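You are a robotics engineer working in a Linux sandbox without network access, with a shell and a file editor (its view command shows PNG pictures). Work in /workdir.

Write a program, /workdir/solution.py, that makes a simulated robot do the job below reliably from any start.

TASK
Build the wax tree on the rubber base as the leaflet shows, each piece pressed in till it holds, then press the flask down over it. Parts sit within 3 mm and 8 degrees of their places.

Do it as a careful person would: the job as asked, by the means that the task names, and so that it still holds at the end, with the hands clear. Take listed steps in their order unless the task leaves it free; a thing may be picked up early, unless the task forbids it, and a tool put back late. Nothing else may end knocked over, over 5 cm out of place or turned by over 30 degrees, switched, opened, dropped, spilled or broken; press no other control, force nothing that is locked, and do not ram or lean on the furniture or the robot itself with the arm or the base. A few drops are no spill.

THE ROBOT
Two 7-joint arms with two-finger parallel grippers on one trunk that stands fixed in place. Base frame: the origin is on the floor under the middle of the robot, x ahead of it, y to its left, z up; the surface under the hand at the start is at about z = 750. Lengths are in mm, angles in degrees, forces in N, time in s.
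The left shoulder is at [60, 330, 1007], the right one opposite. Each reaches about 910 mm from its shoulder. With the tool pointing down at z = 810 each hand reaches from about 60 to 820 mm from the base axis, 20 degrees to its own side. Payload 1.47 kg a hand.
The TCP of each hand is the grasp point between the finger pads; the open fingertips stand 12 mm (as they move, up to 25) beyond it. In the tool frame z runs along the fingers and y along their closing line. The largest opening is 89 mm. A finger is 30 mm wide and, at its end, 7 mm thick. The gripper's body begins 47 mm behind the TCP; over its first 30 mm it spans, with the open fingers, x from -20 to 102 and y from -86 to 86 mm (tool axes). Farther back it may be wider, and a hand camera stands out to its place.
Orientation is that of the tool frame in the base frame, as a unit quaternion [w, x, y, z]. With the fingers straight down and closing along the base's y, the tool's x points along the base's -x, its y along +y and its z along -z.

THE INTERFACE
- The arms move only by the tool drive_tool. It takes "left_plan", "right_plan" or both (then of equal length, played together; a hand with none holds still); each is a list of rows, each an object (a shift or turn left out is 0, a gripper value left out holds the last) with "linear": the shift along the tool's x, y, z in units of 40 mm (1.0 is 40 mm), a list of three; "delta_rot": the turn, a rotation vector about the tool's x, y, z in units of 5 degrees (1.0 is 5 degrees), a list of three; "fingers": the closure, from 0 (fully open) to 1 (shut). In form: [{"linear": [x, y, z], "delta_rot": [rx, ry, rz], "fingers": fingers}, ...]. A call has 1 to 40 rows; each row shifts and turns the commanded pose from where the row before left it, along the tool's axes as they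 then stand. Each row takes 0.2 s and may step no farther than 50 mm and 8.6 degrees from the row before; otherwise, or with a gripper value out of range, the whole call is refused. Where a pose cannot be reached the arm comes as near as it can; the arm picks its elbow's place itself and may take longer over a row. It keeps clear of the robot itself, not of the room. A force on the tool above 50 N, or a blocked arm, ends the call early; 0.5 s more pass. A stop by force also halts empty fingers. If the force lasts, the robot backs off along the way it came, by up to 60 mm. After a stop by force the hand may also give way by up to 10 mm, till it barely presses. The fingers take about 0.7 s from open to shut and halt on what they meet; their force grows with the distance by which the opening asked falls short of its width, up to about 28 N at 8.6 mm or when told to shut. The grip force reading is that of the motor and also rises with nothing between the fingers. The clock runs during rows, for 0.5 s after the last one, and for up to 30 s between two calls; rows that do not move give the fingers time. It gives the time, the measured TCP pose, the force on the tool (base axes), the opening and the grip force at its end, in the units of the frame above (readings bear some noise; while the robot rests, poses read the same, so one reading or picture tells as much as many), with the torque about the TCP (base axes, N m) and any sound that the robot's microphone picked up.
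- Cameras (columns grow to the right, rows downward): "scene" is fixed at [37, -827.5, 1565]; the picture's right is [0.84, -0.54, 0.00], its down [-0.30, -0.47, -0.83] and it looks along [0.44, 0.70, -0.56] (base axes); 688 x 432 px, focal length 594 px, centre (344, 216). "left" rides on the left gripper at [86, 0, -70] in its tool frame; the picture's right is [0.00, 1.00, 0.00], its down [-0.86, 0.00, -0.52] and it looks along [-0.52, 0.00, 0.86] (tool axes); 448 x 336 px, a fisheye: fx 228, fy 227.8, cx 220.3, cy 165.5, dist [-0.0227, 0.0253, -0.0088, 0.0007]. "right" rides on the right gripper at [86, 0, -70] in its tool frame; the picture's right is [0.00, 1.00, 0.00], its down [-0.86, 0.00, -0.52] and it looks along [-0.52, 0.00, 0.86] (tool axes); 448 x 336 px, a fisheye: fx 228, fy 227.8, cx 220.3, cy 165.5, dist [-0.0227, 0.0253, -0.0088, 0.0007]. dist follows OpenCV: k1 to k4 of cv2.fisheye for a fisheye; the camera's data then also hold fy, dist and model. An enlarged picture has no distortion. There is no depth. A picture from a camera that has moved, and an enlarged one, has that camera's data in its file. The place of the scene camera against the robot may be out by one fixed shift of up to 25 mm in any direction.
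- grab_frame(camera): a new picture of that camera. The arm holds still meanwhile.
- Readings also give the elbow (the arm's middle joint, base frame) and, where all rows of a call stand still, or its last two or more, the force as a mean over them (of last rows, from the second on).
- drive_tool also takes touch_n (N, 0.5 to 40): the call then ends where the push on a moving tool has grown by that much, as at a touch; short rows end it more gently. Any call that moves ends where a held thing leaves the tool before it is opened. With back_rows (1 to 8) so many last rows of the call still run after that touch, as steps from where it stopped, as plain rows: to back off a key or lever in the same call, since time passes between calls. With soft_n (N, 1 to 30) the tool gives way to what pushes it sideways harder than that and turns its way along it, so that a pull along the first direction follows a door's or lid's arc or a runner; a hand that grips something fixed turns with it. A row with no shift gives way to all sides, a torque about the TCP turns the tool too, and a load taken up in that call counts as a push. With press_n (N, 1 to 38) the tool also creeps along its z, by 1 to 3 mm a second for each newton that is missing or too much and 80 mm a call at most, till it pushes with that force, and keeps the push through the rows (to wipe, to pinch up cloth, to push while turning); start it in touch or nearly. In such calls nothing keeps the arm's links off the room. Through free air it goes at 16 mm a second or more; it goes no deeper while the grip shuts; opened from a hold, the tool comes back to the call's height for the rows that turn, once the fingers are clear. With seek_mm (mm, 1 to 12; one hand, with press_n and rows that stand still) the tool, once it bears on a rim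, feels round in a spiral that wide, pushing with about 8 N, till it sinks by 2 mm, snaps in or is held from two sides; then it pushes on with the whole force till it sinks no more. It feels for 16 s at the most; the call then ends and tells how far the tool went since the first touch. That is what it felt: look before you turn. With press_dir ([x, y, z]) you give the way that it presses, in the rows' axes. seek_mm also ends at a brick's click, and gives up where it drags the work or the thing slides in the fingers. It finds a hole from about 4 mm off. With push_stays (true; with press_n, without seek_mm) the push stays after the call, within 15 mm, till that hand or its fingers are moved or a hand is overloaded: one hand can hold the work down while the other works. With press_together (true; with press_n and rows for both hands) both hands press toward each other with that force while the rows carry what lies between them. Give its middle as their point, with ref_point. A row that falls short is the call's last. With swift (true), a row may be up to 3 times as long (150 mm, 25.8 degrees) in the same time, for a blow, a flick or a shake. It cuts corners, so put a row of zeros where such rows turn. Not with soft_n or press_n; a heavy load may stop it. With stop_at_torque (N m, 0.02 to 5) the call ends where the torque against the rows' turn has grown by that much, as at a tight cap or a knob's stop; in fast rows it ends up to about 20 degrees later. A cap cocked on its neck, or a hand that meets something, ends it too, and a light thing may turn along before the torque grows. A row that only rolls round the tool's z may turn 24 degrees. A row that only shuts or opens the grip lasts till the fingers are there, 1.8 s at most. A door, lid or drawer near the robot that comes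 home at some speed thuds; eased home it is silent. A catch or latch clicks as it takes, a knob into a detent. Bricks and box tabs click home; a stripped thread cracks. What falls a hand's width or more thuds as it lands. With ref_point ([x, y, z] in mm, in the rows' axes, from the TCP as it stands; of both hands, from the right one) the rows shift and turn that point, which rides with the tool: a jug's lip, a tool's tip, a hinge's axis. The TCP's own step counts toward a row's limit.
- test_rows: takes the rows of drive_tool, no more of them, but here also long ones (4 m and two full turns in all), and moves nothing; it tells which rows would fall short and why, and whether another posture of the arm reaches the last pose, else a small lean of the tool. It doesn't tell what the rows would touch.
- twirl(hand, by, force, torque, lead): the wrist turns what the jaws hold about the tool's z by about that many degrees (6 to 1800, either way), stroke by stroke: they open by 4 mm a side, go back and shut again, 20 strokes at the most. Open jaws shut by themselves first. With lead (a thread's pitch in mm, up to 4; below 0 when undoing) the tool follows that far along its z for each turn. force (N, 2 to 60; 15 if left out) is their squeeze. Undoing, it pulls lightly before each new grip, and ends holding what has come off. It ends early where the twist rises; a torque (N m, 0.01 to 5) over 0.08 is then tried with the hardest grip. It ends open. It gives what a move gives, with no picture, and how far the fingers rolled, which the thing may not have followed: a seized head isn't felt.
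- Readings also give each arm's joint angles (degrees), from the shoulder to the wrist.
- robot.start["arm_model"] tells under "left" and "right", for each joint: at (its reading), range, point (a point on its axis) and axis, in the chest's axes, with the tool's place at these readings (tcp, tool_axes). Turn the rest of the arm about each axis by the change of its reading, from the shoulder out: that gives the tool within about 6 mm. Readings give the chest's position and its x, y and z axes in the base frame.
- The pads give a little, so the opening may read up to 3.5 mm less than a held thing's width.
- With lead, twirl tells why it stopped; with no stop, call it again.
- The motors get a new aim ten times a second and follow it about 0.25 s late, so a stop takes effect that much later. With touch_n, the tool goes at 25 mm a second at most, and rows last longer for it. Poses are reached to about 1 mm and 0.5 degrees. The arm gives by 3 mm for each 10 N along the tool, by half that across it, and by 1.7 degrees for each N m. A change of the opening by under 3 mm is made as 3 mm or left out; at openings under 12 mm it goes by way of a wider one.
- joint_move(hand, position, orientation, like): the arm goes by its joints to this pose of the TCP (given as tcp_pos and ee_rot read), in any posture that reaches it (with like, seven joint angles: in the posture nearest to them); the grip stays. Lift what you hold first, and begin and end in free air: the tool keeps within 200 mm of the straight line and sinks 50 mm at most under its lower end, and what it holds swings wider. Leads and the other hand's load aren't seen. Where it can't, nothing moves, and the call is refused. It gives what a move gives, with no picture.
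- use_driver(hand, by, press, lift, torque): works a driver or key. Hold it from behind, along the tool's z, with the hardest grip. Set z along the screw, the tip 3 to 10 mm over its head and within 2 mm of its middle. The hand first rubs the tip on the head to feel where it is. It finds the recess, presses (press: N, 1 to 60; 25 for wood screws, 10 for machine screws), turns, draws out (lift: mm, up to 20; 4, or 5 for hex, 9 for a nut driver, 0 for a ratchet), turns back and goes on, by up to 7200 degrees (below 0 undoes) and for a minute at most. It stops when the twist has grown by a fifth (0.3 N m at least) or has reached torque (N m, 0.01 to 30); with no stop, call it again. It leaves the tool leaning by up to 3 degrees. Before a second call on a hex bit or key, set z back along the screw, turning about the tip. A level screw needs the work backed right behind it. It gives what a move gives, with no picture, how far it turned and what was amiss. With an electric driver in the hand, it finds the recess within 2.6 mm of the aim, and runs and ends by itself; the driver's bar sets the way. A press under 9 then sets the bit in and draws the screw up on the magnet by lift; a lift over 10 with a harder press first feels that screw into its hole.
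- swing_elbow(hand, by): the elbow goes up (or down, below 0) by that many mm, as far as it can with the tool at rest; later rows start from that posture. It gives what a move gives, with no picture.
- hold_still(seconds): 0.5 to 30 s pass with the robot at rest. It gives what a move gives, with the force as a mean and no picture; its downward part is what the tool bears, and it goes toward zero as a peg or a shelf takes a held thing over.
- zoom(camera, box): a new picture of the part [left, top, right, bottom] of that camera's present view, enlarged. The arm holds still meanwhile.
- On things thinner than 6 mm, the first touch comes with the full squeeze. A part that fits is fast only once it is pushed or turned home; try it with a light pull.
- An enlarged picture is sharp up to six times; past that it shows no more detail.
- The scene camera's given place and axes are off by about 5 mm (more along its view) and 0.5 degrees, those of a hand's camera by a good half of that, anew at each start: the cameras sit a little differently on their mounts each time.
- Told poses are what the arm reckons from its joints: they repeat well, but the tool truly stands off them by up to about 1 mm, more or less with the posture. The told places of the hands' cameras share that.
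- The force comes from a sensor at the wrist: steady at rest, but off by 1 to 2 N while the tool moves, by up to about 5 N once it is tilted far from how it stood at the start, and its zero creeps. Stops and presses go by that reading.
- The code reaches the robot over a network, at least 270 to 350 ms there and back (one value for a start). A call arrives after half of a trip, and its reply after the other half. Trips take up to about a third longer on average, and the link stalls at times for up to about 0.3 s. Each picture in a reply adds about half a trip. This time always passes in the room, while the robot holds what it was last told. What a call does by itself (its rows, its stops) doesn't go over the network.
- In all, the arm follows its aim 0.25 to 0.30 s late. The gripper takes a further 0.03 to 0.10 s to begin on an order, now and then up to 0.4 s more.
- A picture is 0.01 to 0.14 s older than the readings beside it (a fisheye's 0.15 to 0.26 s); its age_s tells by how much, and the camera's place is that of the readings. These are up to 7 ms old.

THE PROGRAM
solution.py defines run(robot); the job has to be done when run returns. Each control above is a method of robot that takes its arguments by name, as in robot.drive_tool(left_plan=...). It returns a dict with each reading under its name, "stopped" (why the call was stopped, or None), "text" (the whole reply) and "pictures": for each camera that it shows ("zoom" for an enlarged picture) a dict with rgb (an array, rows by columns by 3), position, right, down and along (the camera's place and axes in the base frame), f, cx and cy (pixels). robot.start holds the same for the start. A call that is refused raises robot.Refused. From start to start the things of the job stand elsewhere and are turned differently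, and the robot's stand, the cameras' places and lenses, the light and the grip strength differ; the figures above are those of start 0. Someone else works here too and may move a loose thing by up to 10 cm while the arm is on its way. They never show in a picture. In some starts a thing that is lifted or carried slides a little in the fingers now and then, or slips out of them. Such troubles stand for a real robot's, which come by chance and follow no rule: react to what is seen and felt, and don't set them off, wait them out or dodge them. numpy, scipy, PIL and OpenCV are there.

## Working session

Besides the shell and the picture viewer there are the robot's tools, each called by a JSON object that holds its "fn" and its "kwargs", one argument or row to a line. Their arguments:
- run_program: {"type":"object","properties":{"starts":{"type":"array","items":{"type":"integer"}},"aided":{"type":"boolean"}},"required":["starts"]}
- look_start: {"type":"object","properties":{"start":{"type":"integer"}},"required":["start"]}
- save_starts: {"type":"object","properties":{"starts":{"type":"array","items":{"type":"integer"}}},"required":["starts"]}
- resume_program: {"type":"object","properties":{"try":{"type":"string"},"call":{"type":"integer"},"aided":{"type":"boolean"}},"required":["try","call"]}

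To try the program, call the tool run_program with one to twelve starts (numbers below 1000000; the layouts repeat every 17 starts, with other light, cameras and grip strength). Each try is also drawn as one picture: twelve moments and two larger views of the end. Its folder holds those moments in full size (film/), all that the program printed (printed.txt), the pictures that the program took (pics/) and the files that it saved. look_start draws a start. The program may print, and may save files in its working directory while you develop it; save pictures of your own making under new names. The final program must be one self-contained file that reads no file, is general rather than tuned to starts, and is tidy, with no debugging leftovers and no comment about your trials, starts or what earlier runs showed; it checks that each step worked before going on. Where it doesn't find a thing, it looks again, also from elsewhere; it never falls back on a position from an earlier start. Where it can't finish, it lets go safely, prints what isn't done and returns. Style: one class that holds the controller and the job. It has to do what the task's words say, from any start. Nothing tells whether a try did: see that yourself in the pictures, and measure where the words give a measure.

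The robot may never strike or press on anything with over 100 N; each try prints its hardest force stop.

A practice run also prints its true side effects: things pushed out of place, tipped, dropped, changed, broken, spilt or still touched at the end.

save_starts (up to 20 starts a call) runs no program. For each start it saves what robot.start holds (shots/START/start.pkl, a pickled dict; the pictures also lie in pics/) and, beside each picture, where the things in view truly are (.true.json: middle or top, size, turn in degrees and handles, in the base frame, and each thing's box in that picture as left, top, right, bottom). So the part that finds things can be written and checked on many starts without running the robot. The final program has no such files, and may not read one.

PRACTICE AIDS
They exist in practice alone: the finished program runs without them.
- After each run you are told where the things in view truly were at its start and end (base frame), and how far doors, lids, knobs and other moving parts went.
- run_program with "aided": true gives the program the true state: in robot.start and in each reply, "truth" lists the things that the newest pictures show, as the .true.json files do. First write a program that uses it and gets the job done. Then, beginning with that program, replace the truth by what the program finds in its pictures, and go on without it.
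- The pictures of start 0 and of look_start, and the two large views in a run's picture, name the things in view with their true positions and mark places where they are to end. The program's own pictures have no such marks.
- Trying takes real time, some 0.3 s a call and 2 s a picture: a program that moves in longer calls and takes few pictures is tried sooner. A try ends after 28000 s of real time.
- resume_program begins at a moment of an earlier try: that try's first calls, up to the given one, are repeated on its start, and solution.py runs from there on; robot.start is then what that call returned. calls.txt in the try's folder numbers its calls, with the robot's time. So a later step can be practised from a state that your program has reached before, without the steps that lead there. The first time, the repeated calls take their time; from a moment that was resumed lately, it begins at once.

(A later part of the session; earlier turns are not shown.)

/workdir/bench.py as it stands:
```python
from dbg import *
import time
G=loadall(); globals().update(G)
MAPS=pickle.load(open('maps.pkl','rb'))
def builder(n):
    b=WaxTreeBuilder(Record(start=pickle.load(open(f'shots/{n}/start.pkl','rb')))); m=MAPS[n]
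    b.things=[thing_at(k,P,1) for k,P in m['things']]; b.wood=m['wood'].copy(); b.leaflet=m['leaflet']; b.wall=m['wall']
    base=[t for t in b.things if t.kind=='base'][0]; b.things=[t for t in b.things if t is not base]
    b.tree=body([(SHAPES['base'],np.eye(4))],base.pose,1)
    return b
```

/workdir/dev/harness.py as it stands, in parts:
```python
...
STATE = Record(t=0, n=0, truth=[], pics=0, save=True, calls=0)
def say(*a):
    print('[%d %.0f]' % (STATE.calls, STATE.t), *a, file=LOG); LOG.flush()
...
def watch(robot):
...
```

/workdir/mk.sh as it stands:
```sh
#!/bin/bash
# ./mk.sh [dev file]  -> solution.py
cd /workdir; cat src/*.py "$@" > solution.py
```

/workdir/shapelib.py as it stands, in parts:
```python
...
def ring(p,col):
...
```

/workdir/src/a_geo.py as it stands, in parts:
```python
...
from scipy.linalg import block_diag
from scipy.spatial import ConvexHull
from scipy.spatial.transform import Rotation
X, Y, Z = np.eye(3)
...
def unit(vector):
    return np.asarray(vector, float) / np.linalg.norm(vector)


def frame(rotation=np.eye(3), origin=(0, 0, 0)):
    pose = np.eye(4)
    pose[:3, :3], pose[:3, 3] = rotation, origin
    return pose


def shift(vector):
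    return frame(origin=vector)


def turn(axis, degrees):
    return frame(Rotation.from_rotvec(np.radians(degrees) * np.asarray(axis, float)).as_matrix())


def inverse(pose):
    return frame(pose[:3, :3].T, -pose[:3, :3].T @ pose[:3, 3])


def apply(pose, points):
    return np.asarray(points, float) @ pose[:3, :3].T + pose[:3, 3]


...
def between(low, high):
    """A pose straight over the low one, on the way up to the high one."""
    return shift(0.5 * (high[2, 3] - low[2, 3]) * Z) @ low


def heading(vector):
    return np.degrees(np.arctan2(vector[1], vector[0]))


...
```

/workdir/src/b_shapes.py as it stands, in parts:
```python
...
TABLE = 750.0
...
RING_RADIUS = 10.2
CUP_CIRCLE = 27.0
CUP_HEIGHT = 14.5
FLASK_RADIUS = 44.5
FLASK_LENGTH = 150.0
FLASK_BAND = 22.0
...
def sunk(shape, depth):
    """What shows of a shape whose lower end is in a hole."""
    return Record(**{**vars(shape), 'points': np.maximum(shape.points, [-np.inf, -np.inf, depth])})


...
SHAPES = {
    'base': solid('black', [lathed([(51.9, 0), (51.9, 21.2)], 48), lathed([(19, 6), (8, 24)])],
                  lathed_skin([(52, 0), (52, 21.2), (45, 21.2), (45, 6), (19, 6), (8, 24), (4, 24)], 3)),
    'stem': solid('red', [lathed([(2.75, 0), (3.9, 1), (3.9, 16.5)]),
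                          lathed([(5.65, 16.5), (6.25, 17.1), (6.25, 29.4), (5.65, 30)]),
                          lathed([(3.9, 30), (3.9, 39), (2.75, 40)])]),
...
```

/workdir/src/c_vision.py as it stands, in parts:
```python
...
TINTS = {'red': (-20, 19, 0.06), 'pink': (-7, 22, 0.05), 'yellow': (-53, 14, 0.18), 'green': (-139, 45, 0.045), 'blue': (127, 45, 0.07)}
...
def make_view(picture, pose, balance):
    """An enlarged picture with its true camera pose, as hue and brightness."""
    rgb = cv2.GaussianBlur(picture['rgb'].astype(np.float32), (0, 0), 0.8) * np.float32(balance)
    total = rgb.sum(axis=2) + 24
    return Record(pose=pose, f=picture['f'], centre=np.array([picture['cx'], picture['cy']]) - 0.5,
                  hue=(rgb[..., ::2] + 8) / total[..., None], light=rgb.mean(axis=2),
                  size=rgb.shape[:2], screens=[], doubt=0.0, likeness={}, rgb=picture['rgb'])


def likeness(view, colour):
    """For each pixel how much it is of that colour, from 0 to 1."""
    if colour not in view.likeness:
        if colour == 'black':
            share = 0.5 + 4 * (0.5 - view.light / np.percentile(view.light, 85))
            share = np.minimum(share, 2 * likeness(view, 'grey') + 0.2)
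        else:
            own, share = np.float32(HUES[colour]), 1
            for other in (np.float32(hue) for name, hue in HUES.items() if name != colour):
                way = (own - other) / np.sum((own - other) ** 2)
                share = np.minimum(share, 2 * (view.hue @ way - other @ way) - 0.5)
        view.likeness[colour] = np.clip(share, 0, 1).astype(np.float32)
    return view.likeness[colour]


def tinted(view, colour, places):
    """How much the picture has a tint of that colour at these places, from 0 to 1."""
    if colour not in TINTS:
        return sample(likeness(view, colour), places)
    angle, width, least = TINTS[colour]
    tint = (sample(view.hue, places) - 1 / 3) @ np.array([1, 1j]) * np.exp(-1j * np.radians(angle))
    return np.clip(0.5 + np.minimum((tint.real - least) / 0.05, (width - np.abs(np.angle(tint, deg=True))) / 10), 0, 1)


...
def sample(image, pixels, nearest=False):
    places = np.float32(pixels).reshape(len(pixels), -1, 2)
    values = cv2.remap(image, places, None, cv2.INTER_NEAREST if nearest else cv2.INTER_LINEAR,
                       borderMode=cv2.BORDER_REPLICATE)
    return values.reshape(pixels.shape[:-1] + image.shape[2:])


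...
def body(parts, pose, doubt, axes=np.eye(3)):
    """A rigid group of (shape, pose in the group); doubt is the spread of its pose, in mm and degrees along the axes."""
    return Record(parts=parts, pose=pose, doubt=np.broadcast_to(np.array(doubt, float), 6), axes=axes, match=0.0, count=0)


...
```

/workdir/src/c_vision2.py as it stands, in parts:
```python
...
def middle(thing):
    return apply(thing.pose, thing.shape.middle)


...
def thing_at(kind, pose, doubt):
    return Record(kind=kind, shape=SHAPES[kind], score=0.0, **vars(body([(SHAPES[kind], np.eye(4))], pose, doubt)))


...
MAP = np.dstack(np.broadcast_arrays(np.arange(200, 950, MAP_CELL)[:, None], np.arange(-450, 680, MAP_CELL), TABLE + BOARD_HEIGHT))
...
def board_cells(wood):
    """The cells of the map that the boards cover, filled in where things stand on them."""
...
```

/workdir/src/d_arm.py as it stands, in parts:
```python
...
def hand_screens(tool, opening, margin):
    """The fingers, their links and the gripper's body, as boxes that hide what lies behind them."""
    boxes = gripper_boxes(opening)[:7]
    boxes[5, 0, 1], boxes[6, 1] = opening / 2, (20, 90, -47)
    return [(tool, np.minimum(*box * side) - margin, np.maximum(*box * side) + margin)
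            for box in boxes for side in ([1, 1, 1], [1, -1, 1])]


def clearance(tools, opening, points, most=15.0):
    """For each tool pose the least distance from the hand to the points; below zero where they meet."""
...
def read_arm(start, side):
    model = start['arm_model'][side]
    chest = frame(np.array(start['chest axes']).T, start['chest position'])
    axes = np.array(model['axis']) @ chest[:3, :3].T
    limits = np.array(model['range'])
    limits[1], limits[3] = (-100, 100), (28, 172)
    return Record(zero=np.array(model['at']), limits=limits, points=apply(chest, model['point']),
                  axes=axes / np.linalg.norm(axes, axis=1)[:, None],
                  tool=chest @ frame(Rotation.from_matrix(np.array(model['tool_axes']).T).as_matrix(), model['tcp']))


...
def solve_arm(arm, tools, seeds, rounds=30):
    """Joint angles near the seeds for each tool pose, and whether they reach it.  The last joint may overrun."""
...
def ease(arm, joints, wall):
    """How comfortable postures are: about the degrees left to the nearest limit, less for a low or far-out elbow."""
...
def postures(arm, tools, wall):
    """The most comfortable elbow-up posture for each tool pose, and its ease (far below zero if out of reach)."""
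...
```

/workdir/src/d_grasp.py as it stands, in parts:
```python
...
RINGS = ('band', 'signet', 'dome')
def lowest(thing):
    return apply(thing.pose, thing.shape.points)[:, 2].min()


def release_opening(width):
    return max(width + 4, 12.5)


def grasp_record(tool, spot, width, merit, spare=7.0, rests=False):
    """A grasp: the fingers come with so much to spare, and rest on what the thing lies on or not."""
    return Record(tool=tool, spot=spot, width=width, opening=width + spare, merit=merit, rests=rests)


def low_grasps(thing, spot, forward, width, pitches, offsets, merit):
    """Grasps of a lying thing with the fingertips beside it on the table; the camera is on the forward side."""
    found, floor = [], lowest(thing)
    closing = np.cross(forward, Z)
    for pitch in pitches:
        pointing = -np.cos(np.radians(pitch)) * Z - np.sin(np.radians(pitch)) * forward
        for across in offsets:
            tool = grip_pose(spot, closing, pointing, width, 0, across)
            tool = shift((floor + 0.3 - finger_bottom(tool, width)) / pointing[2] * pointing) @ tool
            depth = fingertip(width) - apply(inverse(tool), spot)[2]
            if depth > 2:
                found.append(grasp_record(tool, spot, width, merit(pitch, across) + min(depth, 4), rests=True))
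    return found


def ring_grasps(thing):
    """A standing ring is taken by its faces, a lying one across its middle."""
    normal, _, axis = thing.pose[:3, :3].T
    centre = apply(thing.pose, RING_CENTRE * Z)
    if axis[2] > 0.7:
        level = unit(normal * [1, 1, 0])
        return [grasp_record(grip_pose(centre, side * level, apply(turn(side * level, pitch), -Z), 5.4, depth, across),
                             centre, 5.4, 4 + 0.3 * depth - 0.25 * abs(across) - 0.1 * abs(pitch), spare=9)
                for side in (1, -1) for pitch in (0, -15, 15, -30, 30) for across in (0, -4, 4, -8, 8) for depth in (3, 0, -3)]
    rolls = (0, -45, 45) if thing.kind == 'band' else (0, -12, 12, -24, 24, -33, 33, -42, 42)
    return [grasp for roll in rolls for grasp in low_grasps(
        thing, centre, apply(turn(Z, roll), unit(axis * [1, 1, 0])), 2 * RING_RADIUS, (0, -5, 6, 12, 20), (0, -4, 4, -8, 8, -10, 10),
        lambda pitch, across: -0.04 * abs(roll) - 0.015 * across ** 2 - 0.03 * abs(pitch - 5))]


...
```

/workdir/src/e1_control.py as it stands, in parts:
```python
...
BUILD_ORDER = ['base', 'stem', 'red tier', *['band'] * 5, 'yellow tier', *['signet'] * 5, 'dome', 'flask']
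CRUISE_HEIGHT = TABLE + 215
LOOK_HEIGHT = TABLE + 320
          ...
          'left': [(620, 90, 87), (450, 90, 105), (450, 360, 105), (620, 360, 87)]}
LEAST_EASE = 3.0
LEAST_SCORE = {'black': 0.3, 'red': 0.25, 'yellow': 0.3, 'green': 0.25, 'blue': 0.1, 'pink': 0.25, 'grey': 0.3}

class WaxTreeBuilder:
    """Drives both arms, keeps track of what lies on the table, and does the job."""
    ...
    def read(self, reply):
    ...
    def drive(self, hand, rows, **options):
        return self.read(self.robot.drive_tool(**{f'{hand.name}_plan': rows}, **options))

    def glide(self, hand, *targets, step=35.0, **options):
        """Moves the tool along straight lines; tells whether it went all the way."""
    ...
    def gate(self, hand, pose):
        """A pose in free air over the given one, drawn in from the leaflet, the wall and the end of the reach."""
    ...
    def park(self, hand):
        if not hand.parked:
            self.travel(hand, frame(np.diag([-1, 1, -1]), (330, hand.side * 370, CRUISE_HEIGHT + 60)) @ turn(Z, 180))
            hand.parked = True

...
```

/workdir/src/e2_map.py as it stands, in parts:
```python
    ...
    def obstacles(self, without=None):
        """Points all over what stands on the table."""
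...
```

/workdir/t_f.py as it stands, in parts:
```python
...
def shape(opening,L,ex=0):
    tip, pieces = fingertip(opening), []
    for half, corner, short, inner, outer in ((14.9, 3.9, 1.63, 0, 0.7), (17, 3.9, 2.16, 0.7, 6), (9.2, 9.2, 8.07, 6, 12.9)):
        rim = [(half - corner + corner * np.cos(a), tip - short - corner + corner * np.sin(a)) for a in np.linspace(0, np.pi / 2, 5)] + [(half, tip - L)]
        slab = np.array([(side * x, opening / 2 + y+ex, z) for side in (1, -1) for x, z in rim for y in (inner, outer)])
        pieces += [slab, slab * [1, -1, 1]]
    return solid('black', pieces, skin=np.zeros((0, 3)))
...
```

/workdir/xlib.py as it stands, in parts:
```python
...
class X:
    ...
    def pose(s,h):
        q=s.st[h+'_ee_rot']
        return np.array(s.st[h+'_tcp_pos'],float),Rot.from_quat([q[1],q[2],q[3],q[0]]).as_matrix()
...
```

{"fn": "resume_program", "kwargs": {
  "try": "016_start0",
  "call": 70
}}

```text
start 0: the program ran to its end; ended at 135 s after 14 calls; force stops 0; side effects: wax stem is still touched; picture: runs/017_start0/film.png
truly, at the start (base frame, mm): rubber sprue base middle [449.0, 167.0, 762.0], turned -129.0 degrees; wax stem middle [558.0, 143.0, 756.0], turned -123.0 degrees; red wax tier middle [628.0, 396.0, 792.0], turned -129.0 degrees; wax band middle [435.0, 24.0, 772.0], turned -90.0 degrees; wax band middle [475.0, -24.0, 772.0], turned -90.0 degrees; wax band middle [515.0, 24.0, 772.0], turned -90.0 degrees; wax band middle [555.0, -24.0, 772.0], turned -90.0 degrees; wax band middle [595.0, 24.0, 772.0], turned -90.0 degrees; yellow wax tier middle [668.0, 202.0, 773.0], turned -43.0 degrees; wax signet middle [691.0, 112.0, 753.0], turned -30.0 degrees; wax signet middle [378.0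, 341.0, 753.0], turned 105.0 degrees; wax signet middle [695.0, 44.0, 753.0], turned 95.0 degrees; wax signet middle [397.0, -51.0, 753.0], turned -148.0 degrees; wax signet middle [577.0, 215.0, 753.0], turned 152.0 degrees; wax dome middle [511.0, -55.0, 754.0], turned -112.0 degrees; perforated flask middle [614.0, -151.0, 794.0], turned 53.0 degrees
truly, at the end (base frame, mm): rubber sprue base middle [449.0, 167.0, 762.0], turned -129.0 degrees; wax stem middle [450.0, 166.0, 795.0], turned 108.0 degrees; red wax tier middle [628.0, 396.0, 792.0], turned -129.0 degrees; wax band middle [435.0, 24.0, 772.0], turned -90.0 degrees; wax band middle [475.0, -24.0, 772.0], turned -90.0 degrees; wax band middle [515.0, 24.0, 772.0], turned -90.0 degrees; wax band middle [555.0, -24.0, 772.0], turned -90.0 degrees; wax band middle [595.0, 24.0, 772.0], turned -90.0 degrees; yellow wax tier middle [668.0, 202.0, 773.0], turned -43.0 degrees; wax signet middle [378.0, 341.0, 753.0], turned 105.0 degrees; wax signet middle [695.0, 44.0, 753.0], turned 95.0 degrees; wax signet middle [397.0, -51.0, 753.0], turned -148.0 degrees; wax signet middle [577.0, 215.0, 753.0], turned 152.0 degrees; wax dome middle [511.0, -55.0, 754.0], turned -112.0 degrees; perforated flask middle [614.0, -151.0, 794.0], turned 53.0 degrees; tier board middle [534.0, 352.0, 760.0], turned -88.0 degrees
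dict_keys(['stopped', 'text', 'time_s', 'left_tcp_pos', 'left_ee_rot', 'left_contact_force', 'left_mean force', 'left_moment', 'left_opening', 'left_grasp_force', 'left_joint angles', 'left_elbow', 'right_tcp_pos', 'right_ee_rot', 'right_contact_force', 'right_mean force', 'right_moment', 'right_opening', 'right_grasp_force', 'right_joint angles', 'right_elbow', "left joints allow a turn about the tool's z of", 'chest position', 'chest axes', 'pictures', 'arm_model'])
None [152.0, 483.0, 1245.0] [104.7, -33.0, -106.2, 150.3, 80.8, 26.4, -155.2] [442.1, 187.8, 806.4] [0.2, 0.1, -0.2]
None [151.0, 483.1, 1245.9] [104.4, -32.7, -106.0, 150.3, 80.8, 26.6, -155.0] [441.9, 188.1, 807.1] [-0.1, 0.2, -0.5]
None [151.8, 483.9, 1245.0] [104.7, -33.0, -106.2, 150.3, 80.8, 26.4, -155.2] [442.2, 187.6, 806.2] [0.0, 0.1, -0.4]
None [151.0, 483.0, 1245.9] [104.4, -32.8, -106.0, 150.3, 80.8, 26.5, -155.0] [441.9, 188.0, 807.1] [-0.1, -0.1, -0.2]
None [152.1, 484.0, 1244.9] [104.7, -33.0, -106.2, 150.3, 80.8, 26.4, -155.2] [441.9, 188.0, 806.2] [-0.2, 0.0, -0.3]
None [150.9, 483.0, 1245.2] [104.4, -32.8, -106.0, 150.3, 80.8, 26.5, -155.0] [441.7, 187.9, 807.0] [0.0, 0.2, -0.2]
None [152.0, 484.1, 1244.7] [104.7, -33.1, -106.2, 150.3, 80.8, 26.3, -155.2] [442.0, 187.8, 806.0] [-0.1, -0.1, 0.0]
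None [151.0, 482.9, 1245.1] [104.4, -32.8, -105.9, 150.3, 80.8, 26.5, -155.0] [441.8, 187.9, 807.1] [-0.2, -0.1, -0.3]
None [152.0, 484.1, 1243.9] [104.7, -33.1, -106.2, 150.3, 80.8, 26.3, -155.2] [441.9, 187.9, 806.2] [-0.2, -0.1, 0.0]
None [150.9, 483.0, 1245.1] [104.4, -32.9, -105.9, 150.3, 80.7, 26.5, -155.0] [441.7, 187.9, 806.9] [0.1, 0.0, -0.5]
None [152.0, 484.0, 1244.0] [104.7, -33.1, -106.2, 150.3, 80.8, 26.3, -155.2] [442.0, 187.8, 806.0] [0.1, -0.1, -0.5]
None [150.9, 482.9, 1244.9] [104.4, -32.9, -105.9, 150.3, 80.7, 26.4, -155.0] [441.7, 188.0, 807.3] [0.0, 0.0, -0.3]
None [152.1, 484.0, 1244.0] [104.6, -33.2, -106.2, 150.3, 80.8, 26.3, -155.2] [442.1, 187.8, 806.1] [0.1, -0.1, -0.2]
None [152.0, 483.0, 1244.9] [104.4, -32.9, -105.9, 150.3, 80.7, 26.4, -155.0] [441.8, 188.0, 807.0] [-0.1, -0.1, -0.2]
None [152.2, 483.9, 1243.9] [104.6, -33.2, -106.2, 150.3, 80.8, 26.2, -155.2] [441.9, 187.9, 806.1] [-0.2, 0.1, -0.1]
```

```bash
cd /workdir && cat > dev/t4.py <<'E'
def run(robot):
    watch(robot); b=WaxTreeBuilder(robot); L,R=b.hands; b.wall=584
    def show(tag): say(tag,np.int32(STATE.last['left_elbow']),np.int32(L.joints),np.int32(L.pose[:3,3]))
    b.park(R)
    def tool(head,pitch,p): return shift(p)@turn(Z,head)@turn(Y,pitch)@frame(np.c_[Z,-Y,X])
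    for T in (tool(-70,32,(444,187,860)),tool(-40,32,(600,150,860)),tool(-60,5,(600,150,900)),tool(20,5,(650,150,900)),tool(-100,90,(450,300,860)),tool(80,90,(600,0,860))):
        j,c=postures(L.arm,T[None],b.wall); enter=b.gate(L,T); like=solve_arm(L.arm,enter[None],j)[0][0]
        say('plan',np.int32(j[0]),c,'like',np.int32(like))
        b.read(robot.joint_move(hand='left',position=enter[:3,3].tolist(),like=like.tolist(),orientation=np.roll(Rotation.from_matrix(enter[:3,:3]).as_quat(),1).tolist())); show(' jm')
        b.drive(L,[{}]*5); show(' still')
        b.glide(L,shift(-2*Z)@enter); show(' 2mm')
        b.glide(L,between(T,enter)); show(' half')
        b.glide(L,T); show(' down')
        b.glide(L,enter); show(' up')
        b.glide(L,T,step=6); show(' slow down')
        b.glide(L,enter); show(' up')
E
./mk.sh dev/harness.py dev/t4.py
```

```text
(no output)
```

{"fn": "run_program", "kwargs": {
  "starts": [3],
  "aided": true
}}

```text
start 3: the program ran to its end; ended at 126 s after 50 calls; force stops 0; side effects: none; picture: runs/018_start3/film.png
truly, at the start (base frame, mm): rubber sprue base middle [655.0, 166.0, 762.0], turned -7.0 degrees; wax stem middle [627.0, 263.0, 756.0], turned -87.0 degrees; red wax tier middle [456.0, 454.0, 778.0], turned -132.0 degrees; wax band middle [435.0, 74.0, 772.0], turned -90.0 degrees; wax band middle [475.0, 26.0, 772.0], turned -90.0 degrees; wax band middle [515.0, 74.0, 772.0], turned -90.0 degrees; wax band middle [555.0, 26.0, 772.0], turned -90.0 degrees; wax band middle [595.0, 74.0, 772.0], turned -90.0 degrees; yellow wax tier middle [475.0, 275.0, 773.0], turned -91.0 degrees; wax signet middle [380.0, -58.0, 753.0], turned 74.0 degrees; wax signet middle [699.0, -199.0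, 753.0], turned 83.0 degrees; wax signet middle [384.0, 187.0, 753.0], turned -139.0 degrees; wax signet middle [515.0, -27.0, 753.0], turned 111.0 degrees; wax signet middle [672.0, 0.0, 753.0], turned -35.0 degrees; wax dome middle [694.0, 316.0, 754.0], turned 32.0 degrees; perforated flask middle [633.0, -89.0, 794.0], turned 146.0 degrees
truly, at the end (base frame, mm): rubber sprue base middle [655.0, 166.0, 762.0], turned -7.0 degrees; wax stem middle [627.0, 263.0, 756.0], turned -87.0 degrees; red wax tier middle [456.0, 454.0, 778.0], turned -132.0 degrees; wax band middle [435.0, 74.0, 772.0], turned -90.0 degrees; wax band middle [475.0, 26.0, 772.0], turned -90.0 degrees; wax band middle [515.0, 74.0, 772.0], turned -90.0 degrees; wax band middle [555.0, 26.0, 772.0], turned -90.0 degrees; wax band middle [595.0, 74.0, 772.0], turned -90.0 degrees; yellow wax tier middle [475.0, 275.0, 773.0], turned -91.0 degrees; wax signet middle [380.0, -58.0, 753.0], turned 74.0 degrees; wax signet middle [699.0, -199.0, 753.0], turned 83.0 degrees; wax signet middle [384.0, 187.0, 753.0], turned -139.0 degrees; wax signet middle [515.0, -27.0, 753.0], turned 111.0 degrees; wax signet middle [672.0, 0.0, 753.0], turned -35.0 degrees; perforated flask middle [633.0, -89.0, 794.0], turned 146.0 degrees; pattern board middle [535.0, 50.0, 757.0], turned -90.0 degrees
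```

```bash
cd /workdir && cat runs/018_start3/log.txt | cut -c1-200
```

```text
[2 5] plan [  -1   -1    0  151   87   53 -144] [18.45] like [  -2  -21    0  150   72   58 -118]
[3 7]  jm [  -1  329 1298] [  -1  -22   -1  150   71   57 -117] [443 187 985]
[4 9]  still [  -1  329 1298] [  -1  -21   -1  150   71   58 -117] [444 187 986]
[5 10]  2mm [   0  329 1299] [  -1  -21   -1  150   71   57 -118] [444 187 984]
[6 12]  half [  43  332 1304] [   0  -13   -1  152   79   54 -130] [443 186 921]
[7 14]  down [ 104  331 1301] [   0   -1   -2  151   87   53 -143] [444 186 860]
[8 15]  up [  -1  331 1297] [   0  -22   -1  150   71   57 -117] [444 187 986]
[9 21]  slow down [ 106  331 1301] [   1   -1   -2  151   87   53 -144] [444 186 858]
[10 23]  up [   0  332 1298] [   0  -21   -2  149   71   58 -117] [444 186 986]
[10 23] plan [ 35  37 -39 130 -50 -60  34] [23.2] like [ 35  16 -40 125 -75 -44  53]
[11 27]  jm [ 176  294 1277] [ 32  15 -37 125 -75 -43  53] [599 150 985]
[12 29]  still [ 177  293 1278] [ 32  15 -37 125 -75 -43  53] [599 150 985]
[13 30]  2mm [ 177  293 1278] [ 32  15 -37 126 -75 -43  52] [600 149 984]
[14 32]  half [ 213  272 1256] [ 31  24 -35 130 -62 -50  39] [600 150 922]
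[15 33]  down [ 250  247 1220] [ 31  35 -33 130 -50 -57  31] [600 149 859]
[16 35]  up [ 176  298 1278] [ 29  14 -34 125 -76 -42  53] [599 151 986]
[17 41]  slow down [ 253  248 1218] [ 31  36 -33 130 -51 -58  31] [601 149 860]
[18 43]  up [ 176  296 1279] [ 30  14 -35 126 -75 -43  52] [599 150 986]
[18 43] plan [  38   29  -42  130  122   87 -147] [21.7] like [  41    7  -43  130  110   70 -136]
[19 48]  jm [ 140  309 1293] [  39    7  -41  130  110   70 -136] [ 600  150 1025]
[20 50]  still [ 140  309 1293] [  39    7  -41  130  110   70 -136] [ 599  149 1025]
[21 51]  2mm [ 141  307 1291] [  39    7  -41  130  110   70 -137] [ 599  149 1023]
[22 52]  half [ 181  282 1274] [  36   17  -39  131  116   78 -143] [600 150 961]
[23 54]  down [ 222  262 1247] [  32   27  -36  130  120   85 -149] [599 150 900]
[24 56]  up [ 140  311 1292] [  36    6  -38  130  110   69 -136] [ 600  149 1026]
[25 61]  slow down [ 223  261 1245] [  32   28  -36  130  121   85 -149] [600 149 899]
[26 63]  up [ 139  309 1293] [  37    7  -39  130  110   69 -136] [ 600  150 1025]
[26 63] plan [  -4   34   41  124 -130   83  144] [21.56] like [  -6    8   42  128 -115   66  137]
[27 70]  jm [ 146  302 1290] [  -3    8   39  128 -115   66  137] [ 620  149 1025]
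[28 72]  still [ 145  301 1291] [  -3    8   39  128 -115   66  137] [ 620  149 1025]
[29 73]  2mm [ 147  301 1290] [  -3    9   39  128 -115   66  137] [ 620  149 1022]
[30 74]  half [ 210  306 1261] [  -3   22   38  124 -124   73  141] [649 149 962]
[31 76]  down [ 251  298 1233] [   0   32   35  123 -128   80  146] [650 150 900]
[32 78]  up [ 146  302 1291] [  -4    8   40  128 -115   66  137] [ 619  149 1024]
[33 83]  slow down [ 251  301 1232] [   0   31   36  124 -129   80  146] [650 150 901]
[34 85]  up [ 147  303 1290] [  -5    8   41  128 -115   66  137] [ 619  149 1025]
[34 85] plan [  4  -5   0 142   0  43 -95] [25.] like [  4 -15   0 131   0  64 -95]
[35 90]  jm [  31  332 1303] [  5 -15   0 131   0  63 -95] [449 300 976]
[36 92]  still [  31  332 1303] [  5 -15   0 131   0  63 -95] [450 300 976]
[37 94]  2mm [  34  333 1304] [  5 -15   0 131   0  64 -95] [450 299 975]
[38 95]  half [  53  331 1305] [  5 -11   0 137   0  53 -95] [450 300 918]
[39 96]  down [  84  329 1304] [  5  -5   0 142   0  43 -95] [449 300 859]
[40 98]  up [  32  334 1303] [  5 -15  -1 131   0  64 -95] [449 300 977]
[41 103]  slow down [  85  329 1304] [  5  -5  -1 142   0  42 -95] [450 300 859]
[42 105]  up [  31  334 1303] [  5 -15  -1 131   0  64 -95] [449 300 977]
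[42 105] plan [ 31  37   0  81   0  60 111] [25.] like [ 31  17   0  93   0  69 111]
[43 110]  jm [ 177  257 1271] [ 31  17   0  93   0  69 111] [537  37 977]
[44 112]  still [ 177  257 1271] [ 31  17   0  93   0  69 111] [537  38 977]
[45 114]  2mm [ 174  260 1272] [ 31  16   0  94   0  68 111] [537  38 975]
[46 115]  half [ 239  218 1216] [ 31  35   0  76   0  69 111] [600   0 916]
[47 117]  down [ 247  214 1206] [ 31  37   0  81   0  60 111] [600   0 860]
[48 118]  up [ 175  259 1272] [ 31  16   0  93   0  69 111] [537  39 976]
[49 124]  slow down [ 247  213 1207] [ 32  37   0  81   0  60 111] [599  -1 859]
[50 126]  up [ 175  259 1272] [ 32  16   0  93   0  69 111] [537  38 976]
```

```bash
cd /workdir
python3 - <<'E'
import re
def sub(p,a,b):
    s=open(p).read(); assert a in s,(p,a); open(p,'w').write(s.replace(a,b))
sub('src/d_arm.py',"limits = np.array(model['range'])\n","limits = np.array(model['range']) + [20, -20]\n")
sub('src/d_arm.py','''    return [(tool, np.minimum(*box * side) - margin, np.maximum(*box * side) + margin)
            for box in boxes for side in ([1, 1, 1], [1, -1, 1])]''','''    boxes += margin * np.array([(-1, 0, -1), (1, 1, 1)])
    return [(tool, np.minimum(*box * side), np.maximum(*box * side)) for box in boxes for side in ([1, 1, 1], [1, -1, 1])]''')
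sub('src/c_vision.py','''    if colour not in TINTS:
        return sample(likeness(view, colour), places)
''','''    if colour == 'black':
        return np.clip(0.5 + 4 * (0.52 - sample(view.light, places) / view.bright), 0, 1)
''')
sub('src/c_vision.py',"light=rgb.mean(axis=2),\n                  size","light=rgb.mean(axis=2), bright=np.percentile(rgb.mean(axis=2), 97),\n                  size")
sub('src/c_vision2.py','''    return Record(kind=kind, shape=SHAPES[kind], score=0.0, **vars(body([(SHAPES[kind], np.eye(4))], pose, doubt)))''',
'''    showing = sunk(SHAPES[kind], PEG_DEPTH) if kind == 'band' and pose[2, 2] > 0.7 else SHAPES[kind]
    return Record(kind=kind, shape=SHAPES[kind], score=0.0, **vars(body([(showing, np.eye(4))], pose, doubt)))''')
sub('src/b_shapes.py',"CUP_HEIGHT = 14.5\n","CUP_HEIGHT = 14.5\nPEG_DEPTH = 9.0\n")
sub('src/d_grasp.py','''    rolls = (0, -45, 45) if thing.kind == 'band' else (0, -12, 12, -24, 24, -33, 33, -42, 42)
    return [grasp for roll in rolls for grasp in low_grasps(
        thing, centre, apply(turn(Z, roll), unit(axis * [1, 1, 0])), 2 * RING_RADIUS, (0, -5, 6, 12, 20), (0, -4, 4, -8, 8, -10, 10),
        lambda pitch, across: -0.04 * abs(roll) - 0.015 * across ** 2 - 0.03 * abs(pitch - 5))]
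''','''    forward, found = unit(axis * [1, 1, 0]), []
    for roll in (0, -45, 45) if thing.kind == 'band' else (0, -12, 12, -24, 24, -33, 33, -42, 42):
        for side in (1, -1):
            found += low_grasps(thing, centre, side * apply(turn(Z, roll), forward), 2 * RING_RADIUS,
                                (0, -5, 6, 12, 20) if side > 0 else (0,), (0, -4, 4, -7, 7, -10, 10),
                                lambda pitch, across: -0.04 * abs(roll) - 0.015 * across ** 2 - 0.03 * abs(pitch - 3))
    return found


def peg_grasps(thing):
    """Grasps of a lying ring by its peg, to get it out of a tight place."""
    forward = unit(thing.pose[:3, 2] * [1, 1, 0])
    return [grasp for side in (1, -1) for grasp in low_grasps(
        thing, apply(thing.pose, 6 * Z), side * forward, 3.5, (0,), [side * 10], lambda pitch, across: 0, spare=9)]
''')
sub('src/d_grasp.py','''def low_grasps(thing, spot, forward, width, pitches, offsets, merit):''','''def low_grasps(thing, spot, forward, width, pitches, offsets, merit, spare=7.0):''')
sub('src/d_grasp.py','''            if depth > 2:
                found.append(grasp_record(tool, spot, width, merit(pitch, across) + min(depth, 4), rests=True))
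    return found''','''            if depth > min(2, width / 3):
                found.append(grasp_record(tool, spot, width, merit(pitch, across) + min(depth, 4), spare, rests=True))
    return found''')
sub('src/d_grasp.py',"def grasp_record(tool, spot, width, merit, spare=7.0, rests=False):","def grasp_record(tool, spot, width, merit, spare, rests=False):")
E
cat > src/e3_pick.py <<'E'

    # ------------------------------------------------------------ planning

    def plan(self, thing, goals, choose=grasps):
        """The best hand and grasp to take a thing from where it lies to one of the goal poses; None if there is none."""
        ways = choose(thing)
        if not ways:
            return None
        tools = np.array([way.tool for way in ways])
        others, own = self.obstacles(without=thing), apply(thing.pose, thing.shape.skin)
        room = self.swept_room([tools @ shift(-back * Z) for back in (0, 15, 35)], ways[0].opening, np.vstack([others, own]))
        usable = np.flatnonzero((room > LEAST_ROOM) & (clearance(tools, ways[0].width + 2, own) > 0))
        options = []
        for hand in self.hands if len(usable) else []:
            taking, comfort = self.working_postures(hand, tools[usable])
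            merit = np.array([ways[index].merit for index in usable]) + room_merit(room[usable])
            option = self.placing(hand, inverse(thing.pose) @ tools[usable], ways[0].width, goals, others, merit, comfort)
            if option:
                options.append(Record(**vars(option), grasp=ways[usable[option.index]], choose=choose,
                                      taking=taking[option.index], room=room[usable[option.index]]))
        return max(options, key=lambda option: option.merit + 1.5 * option.hand.side, default=None)

    def placing(self, hand, holds, width, goals, points, merit=(0,), comfort=(90,)):
        """The best of the ways to bring a part, with the tool at one of these holds on it, to one of the goals."""
        hold, goal = (index.ravel() for index in np.indices((len(holds), len(goals))))
        places = goals[goal] @ holds[hold]
        fitting = (places[:, 2, 2] < 0.05) & (places[:, 2, 0] > -0.55) & (np.take(comfort, hold) >= LEAST_EASE)
        hold, goal, places = hold[fitting], goal[fitting], places[fitting]
        if not len(places):
            return None
        room = self.swept_room([places, shift(12 * Z) @ places, places @ shift(-15 * Z)], release_opening(width), points)
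        merit = np.take(merit, hold) + room_merit(room)
        ranked = np.flatnonzero(room > LEAST_ROOM)
        ranked = ranked[np.argsort(-merit[ranked], kind='stable')]
        for batch in (ranked[first:first + 120] for first in range(0, len(ranked), 120)):
            joints, easy = self.working_postures(hand, places[batch])
            easy = np.minimum(easy, np.take(comfort, hold[batch]))
            total = np.where(easy >= LEAST_EASE, merit[batch] + 0.3 * np.minimum(easy, 15), -np.inf)
            if np.isfinite(total.max()):
                best = batch[total.argmax()]
                return Record(hand=hand, index=hold[best], goal=goals[goal[best]], putting=joints[total.argmax()],
                              merit=total.max(), there=room[best], comfort=easy[total.argmax()])
        return None

    def swept_room(self, stages, opening, points):
        """The least room that each tool pose has over the stages of its way."""
        least = np.full(len(stages[0]), np.inf)
        for tools in stages:
            free = least > 0
            if free.any():
                least[free] = np.minimum(least[free], self.room(tools[free], opening, points))
        return least

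    def working_postures(self, hand, tools):
        """Postures for these poses, and their ease there and a little higher up."""
        joints, comfort = postures(hand.arm, tools, self.wall)
        higher, reached = solve_arm(hand.arm, shift(70 * Z) @ tools, joints, 12)
        return joints, np.minimum(comfort, np.where(reached, ease(hand.arm, higher, self.wall), -1000))

    def best_heading(self):
        """The heading of the tree at which a level hand gets at the upper cups most easily."""
        headings = np.arange(-130, 100, 10)
        tools = np.array([shift(self.tree.pose[:3, 3] + 115 * Z) @ turn(Z, yaw) @ turn(Y, 8) @ frame(np.c_[Z, -Y, X]) @ shift(ahead * Z)
                          @ turn(Z, roll) for yaw in headings for ahead, roll in ((0, 0), (-15, 38), (-15, -38), (-45, 0))])
        flasks = [apply(thing.pose, thing.shape.skin) for thing in self.things if thing.kind == 'flask']
        room = self.room(tools, 25, np.vstack([np.zeros((1, 3)), *flasks]), 30)
        comfort = np.minimum(self.working_postures(self.hands[0], tools)[1], room).reshape(len(headings), -1).min(axis=1)
        steady = np.convolve(np.clip(comfort, -5, 15), [0.25, 0.5, 0.25], 'same')
        return headings[np.argmax(steady + np.clip(comfort, -50, 5) - 0.01 * np.abs(headings))]

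    def seats(self, kind):
        """The poses on the tree, all as good as each other, in which the next part may go."""
        place = SEATS[len(self.tree.parts)]
        turns = range(0, 360, max(SHAPES[kind].period, 15))
        flips = [np.eye(4)] + [shift(FLASK_LENGTH * Z) @ turn(X, 180)] * (kind == 'flask')
        return np.array([self.tree.pose @ shift(place) @ turn(Z, yaw) @ flip for yaw in turns for flip in flips])

    def free_places(self, thing):
        """Poses of a thing as it lies, on clear spots of the table that both hands reach."""
        points = self.obstacles(without=thing)
        nearest = MAP[board_cells(self.wood)][:, 0].min(initial=520) + 30
        spots = np.array([(x, y, TABLE) for x in np.arange(max(nearest, 380), 660, 20) for y in range(-200, 330, 20)])
        gaps = cKDTree(points[::3, :2]).query(spots[:, :2])[0]
        merit = np.minimum(gaps, 85) - 0.05 * np.linalg.norm(spots[:, :2] - (500, 100), axis=1)
        merit[np.linalg.norm((spots - middle(thing))[:, :2], axis=1) < 30] -= 25
        goals = []
        for _ in range(3):
            spot = spots[merit.argmax()]
            merit[np.linalg.norm(spots - spot, axis=1) < 70] = -np.inf
            level = shift([*-middle(thing)[:2], TABLE - lowest(thing)]) @ thing.pose
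            goals += [shift(spot * [1, 1, 0]) @ turn(Z, yaw - heading(thing.pose[:3, 2])) @ level for yaw in (0, -40, 40)]
        return np.array(goals)
E
python3 - <<'E'
def sub(p,a,b):
    s=open(p).read(); assert a in s,(p,a); open(p,'w').write(s.replace(a,b))
sub('src/a_geo.py',"import ConvexHull","import ConvexHull, cKDTree")
sub('src/e1_control.py',"LEAST_EASE = 3.0\n","LEAST_EASE = 2.0\nLEAST_ROOM = 0.4\n")
sub('src/e1_control.py',"CRUISE_HEIGHT =","""# The cups of a tier, the farthest along the tree's x first, so that a level hand never reaches past a ring.
CUPS = [apply(turn(Z, yaw), CUP_CIRCLE * X) + (CUP_HEIGHT - PEG_DEPTH) * Z for yaw in (0, 72, -72, 144, -144)]
SEATS = [0 * Z, 7.5 * Z, 37.5 * Z, *(cup + 37.5 * Z for cup in CUPS), 83.9 * Z, *(cup + 83.9 * Z for cup in CUPS),
         (130.1 - PEG_DEPTH) * Z, 6 * Z]
CRUISE_HEIGHT =""")
sub('src/d_grasp.py',"def grasp_record(","""def room_merit(room):
    return 3 * np.sqrt(np.clip(room, 0, 4))


def grasp_record(""")
E
cat > t_plan.py <<'E'
from bench import *
from multiprocessing import Pool
import sys
def one(n):
    b=builder(n); t0=time.time(); hd=b.best_heading(); b.tree.pose=b.tree.pose@turn(Z,hd); out=['S%d h%d'%(n,hd)]
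    for kind in BUILD_ORDER[1:-1]:
        t=[t for t in b.things if t.kind==kind][0]; goals=b.seats(kind)
        if kind=='stem': goals=shift(6*Z)@goals
        p=b.plan(t,goals); s=kind[:2]+':'
        if p is None:
            q=b.plan(t,b.free_places(t))
            if q is None and kind in RINGS: q=b.plan(t,b.free_places(t),peg_grasps); s+='peg'
            if q is None: s+='STUCK%s'%np.int32(middle(t)[:2])
            else: t.pose=q.goal; p=b.plan(t,goals); s+='via'+q.hand.name[0]+('' if p else 'FAIL')
        if p:
            T=p.goal@inverse(t.pose)@p.grasp.tool
            s+='%s(%.0f,%.0f,e%.0f'%(p.hand.name[0],p.room,p.there,p.comfort)+(',r%.0f,a%.0f'%(np.degrees(np.arcsin(T[2,1])),apply(inverse(p.grasp.tool),p.grasp.spot)[0]) if kind in('signet',) else '')+')'
        out.append(s); b.things=[u for u in b.things if u is not t]
        b.tree.parts.append((SHAPES[kind],shift(SEATS[len(b.tree.parts)])))
    return ' '.join(out)+' %.0fs'%(time.time()-t0)
if __name__=='__main__':
    with Pool(2) as P:
        for r in P.imap(one,[int(a) for a in sys.argv[1:]] or range(17)): print(r)
E
export OMP_NUM_THREADS=1 OPENBLAS_NUM_THREADS=1; python3 t_plan.py
```

```text
S0 h90 st:l(3,1,e14) re:l(5,6,e25) ba:l(4,1,e25) ba:l(4,3,e25) ba:l(4,3,e25) ba:l(4,4,e25) ba:l(4,4,e25) ye:l(5,6,e25) si:l(3,5,e21,r-0,a-7) si:vialFAIL si:viall(3,1,e24,r42,a-10) si:l(1,2,e24,r-24,a10) si:l(3,4,e24,r-33,a-10) do:pegSTUCK[511 -55] 26s
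S1 h80 st:l(3,1,e23) re:l(5,6,e24) ba:l(4,1,e25) ba:l(4,3,e25) ba:l(4,3,e25) ba:l(4,4,e25) ba:l(4,4,e25) ye:l(5,6,e25) si:l(3,3,e20,r12,a10) si:vialFAIL si:viall(3,1,e24,r42,a-10) si:l(4,6,e15,r-0,a-4) si:pegSTUCK[ 595 -178] do:l(3,5,e23) 47s
S2 h70 st:l(3,1,e23) re:l(5,6,e15) ba:l(4,1,e12) ba:l(4,3,e25) ba:l(4,4,e25) ba:l(4,4,e25) ba:l(4,3,e25) ye:l(5,6,e6) si:l(3,4,e9,r-12,a-10) si:vialFAIL si:vialFAIL si:l(3,6,e14,r0,a-4) si:l(3,3,e17,r-0,a7) do:l(3,5,e19) 27s
S3 h-40 st:l(3,2,e20) re:l(5,6,e20) ba:l(4,1,e25) ba:l(4,3,e25) ba:l(4,3,e25) ba:l(4,4,e25) ba:l(4,4,e25) ye:l(5,6,e16) si:l(4,2,e15,r0,a7) si:viarFAIL si:l(3,1,e2,r-42,a-10) si:viall(3,4,e14,r12,a4) si:viall(3,2,e10,r12,a10) do:viall(3,5,e10) 33s
S4 h-80 st:l(3,1,e13) re:l(5,6,e12) ba:l(4,1,e25) ba:l(4,3,e25) ba:l(4,3,e25) ba:l(4,4,e14) ba:l(4,2,e25) ye:l(5,6,e23) si:l(3,5,e13,r-0,a-7) si:l(3,1,e22,r42,a-10) si:vialFAIL si:l(3,4,e15,r12,a0) si:pegSTUCK[736  98] do:l(3,5,e14) 38s
S5 h10 st:l(3,1,e22) re:l(5,6,e23) ba:l(4,1,e25) ba:l(4,3,e25) ba:l(4,3,e25) ba:l(4,4,e25) ba:l(4,4,e25) ye:l(5,6,e22) si:r(3,6,e15,r-0,a-4) si:vialr(3,1,e23,r42,a-10) si:l(3,1,e17,r-42,a-10) si:l(3,4,e15,r-12,a7) si:l(3,4,e17,r-33,a-10) do:l(3,4,e14) 28s
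S6 h80 st:l(3,1,e23) re:l(5,6,e25) ba:l(4,1,e25) ba:l(4,3,e25) ba:l(4,3,e25) ba:l(4,3,e25) ba:l(4,2,e24) ye:l(5,6,e17) si:r(3,5,e14,r0,a-7) si:vialFAIL si:vialr(3,1,e23,r-42,a-10) si:l(3,6,e6,r-0,a-4) si:r(3,1,e12,r0,a0) do:l(3,5,e22) 56s
S7 h90 st:vialr(4,1,e18) re:l(5,6,e20) ba:l(4,1,e25) ba:l(4,3,e25) ba:l(4,3,e25) ba:l(4,4,e25) ba:l(4,4,e25) ye:l(5,6,e23) si:viall(3,4,e22,r12,a0) si:pegSTUCK[510 -72] si:r(3,1,e23,r-42,a-10) si:l(3,6,e14,r0,a0) si:l(3,3,e10,r0,a7) do:l(3,5,e16) 25s
S8 h0 st:l(3,2,e23) re:l(5,6,e22) ba:l(4,1,e25) ba:l(4,3,e25) ba:l(4,3,e25) ba:l(4,4,e25) ba:l(4,4,e25) ye:l(5,6,e19) si:r(3,3,e18,r0,a4) si:l(3,1,e6,r42,a-10) si:viarl(3,1,e14,r-42,a-10) si:l(3,6,e16,r0,a10) si:r(3,2,e20,r-0,a4) do:l(3,6,e22) 24s
S9 h0 st:viall(4,0,e12) re:l(5,6,e16) ba:l(4,1,e25) ba:l(4,5,e25) ba:l(4,3,e25) ba:l(4,4,e25) ba:l(4,4,e25) ye:l(5,6,e13) si:r(3,5,e15,r0,a-7) si:vialFAIL si:viall(3,1,e14,r-42,a-10) si:r(3,6,e15,r-0,a0) si:pegviarl(3,4,e15,r-33,a-10) do:r(2,2,e18) 41s
S10 h0 st:viall(4,0,e21) re:l(5,6,e24) ba:l(4,1,e24) ba:l(4,5,e13) ba:l(4,4,e17) ba:l(4,3,e24) ba:pegSTUCK[743 -12] ye:l(5,6,e25) si:vialr(4,6,e15,r0,a-4) si:r(3,1,e19,r42,a-10) si:pegSTUCK[ 805 -293] si:l(3,4,e18,r12,a7) si:viall(3,4,e12,r-33,a-10) do:pegSTUCK[831  75] 31s
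S11 h50 st:vialFAIL re:l(5,6,e9) ba:l(4,1,e16) ba:l(4,3,e25) ba:l(4,3,e25) ba:l(4,4,e25) ba:l(4,4,e25) ye:l(5,6,e25) si:l(3,3,e8,r-12,a-4) si:vialFAIL si:l(3,1,e23,r-42,a-10) si:l(4,6,e18,r0,a0) si:l(3,4,e23,r-33,a-10) do:viall(3,5,e15) 33s
S12 h0 st:l(3,1,e23) re:l(5,6,e18) ba:l(4,1,e24) ba:l(4,3,e24) ba:l(4,3,e25) ba:l(4,4,e25) ba:l(4,4,e25) ye:l(5,6,e13) si:r(3,5,e14,r-0,a-7) si:vialr(3,1,e23,r42,a-10) si:l(3,1,e16,r-42,a-10) si:l(3,4,e14,r-12,a4) si:l(3,2,e22,r12,a7) do:l(3,4,e15) 44s
S13 h0 st:viall(4,2,e19) re:l(5,6,e15) ba:l(4,1,e25) ba:l(4,3,e25) ba:l(4,3,e25) ba:l(4,4,e25) ba:l(4,4,e25) ye:l(5,6,e22) si:vialFAIL si:r(3,1,e6,r42,a-10) si:viarFAIL si:viall(3,6,e20,r0,a10) si:l(3,2,e16,r0,a4) do:l(3,6,e16) 44s
S14 h-40 st:l(3,1,e7) re:l(5,6,e23) ba:l(4,1,e25) ba:l(4,3,e25) ba:l(4,3,e25) ba:l(4,4,e25) ba:l(4,4,e25) ye:l(5,6,e24) si:l(3,2,e14,r-0,a7) si:l(3,1,e15,r42,a-10) si:viarl(3,1,e4,r-42,a-10) si:l(3,3,e5,r12,a4) si:pegSTUCK[552 -95] do:l(3,4,e15) 30s
S15 h90 st:STUCK[662 105] re:l(5,6,e24) ba:l(4,1,e19) ba:l(4,3,e24) ba:l(4,3,e24) ba:l(4,4,e17) ba:l(4,4,e25) ye:l(5,6,e10) si:l(3,5,e21,r0,a-7) si:l(3,1,e6,r42,a-10) si:l(3,1,e23,r42,a-10) si:l(3,5,e15,r-12,a-4) si:l(3,4,e18,r-33,a-10) do:viall(3,5,e23) 29s
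S16 h0 st:l(3,1,e17) re:l(5,6,e16) ba:l(4,1,e25) ba:l(4,3,e25) ba:l(4,3,e25) ba:l(4,4,e25) ba:l(4,4,e25) ye:l(5,6,e25) si:r(3,5,e15,r0,a-7) si:r(3,1,e23,r42,a-10) si:l(3,1,e14,r-42,a-10) si:r(3,6,e15,r0,a0) si:r(3,2,e22,r12,a10) do:l(3,4,e12) 25s<string>:16: RuntimeWarning: invalid value encountered in divide
```

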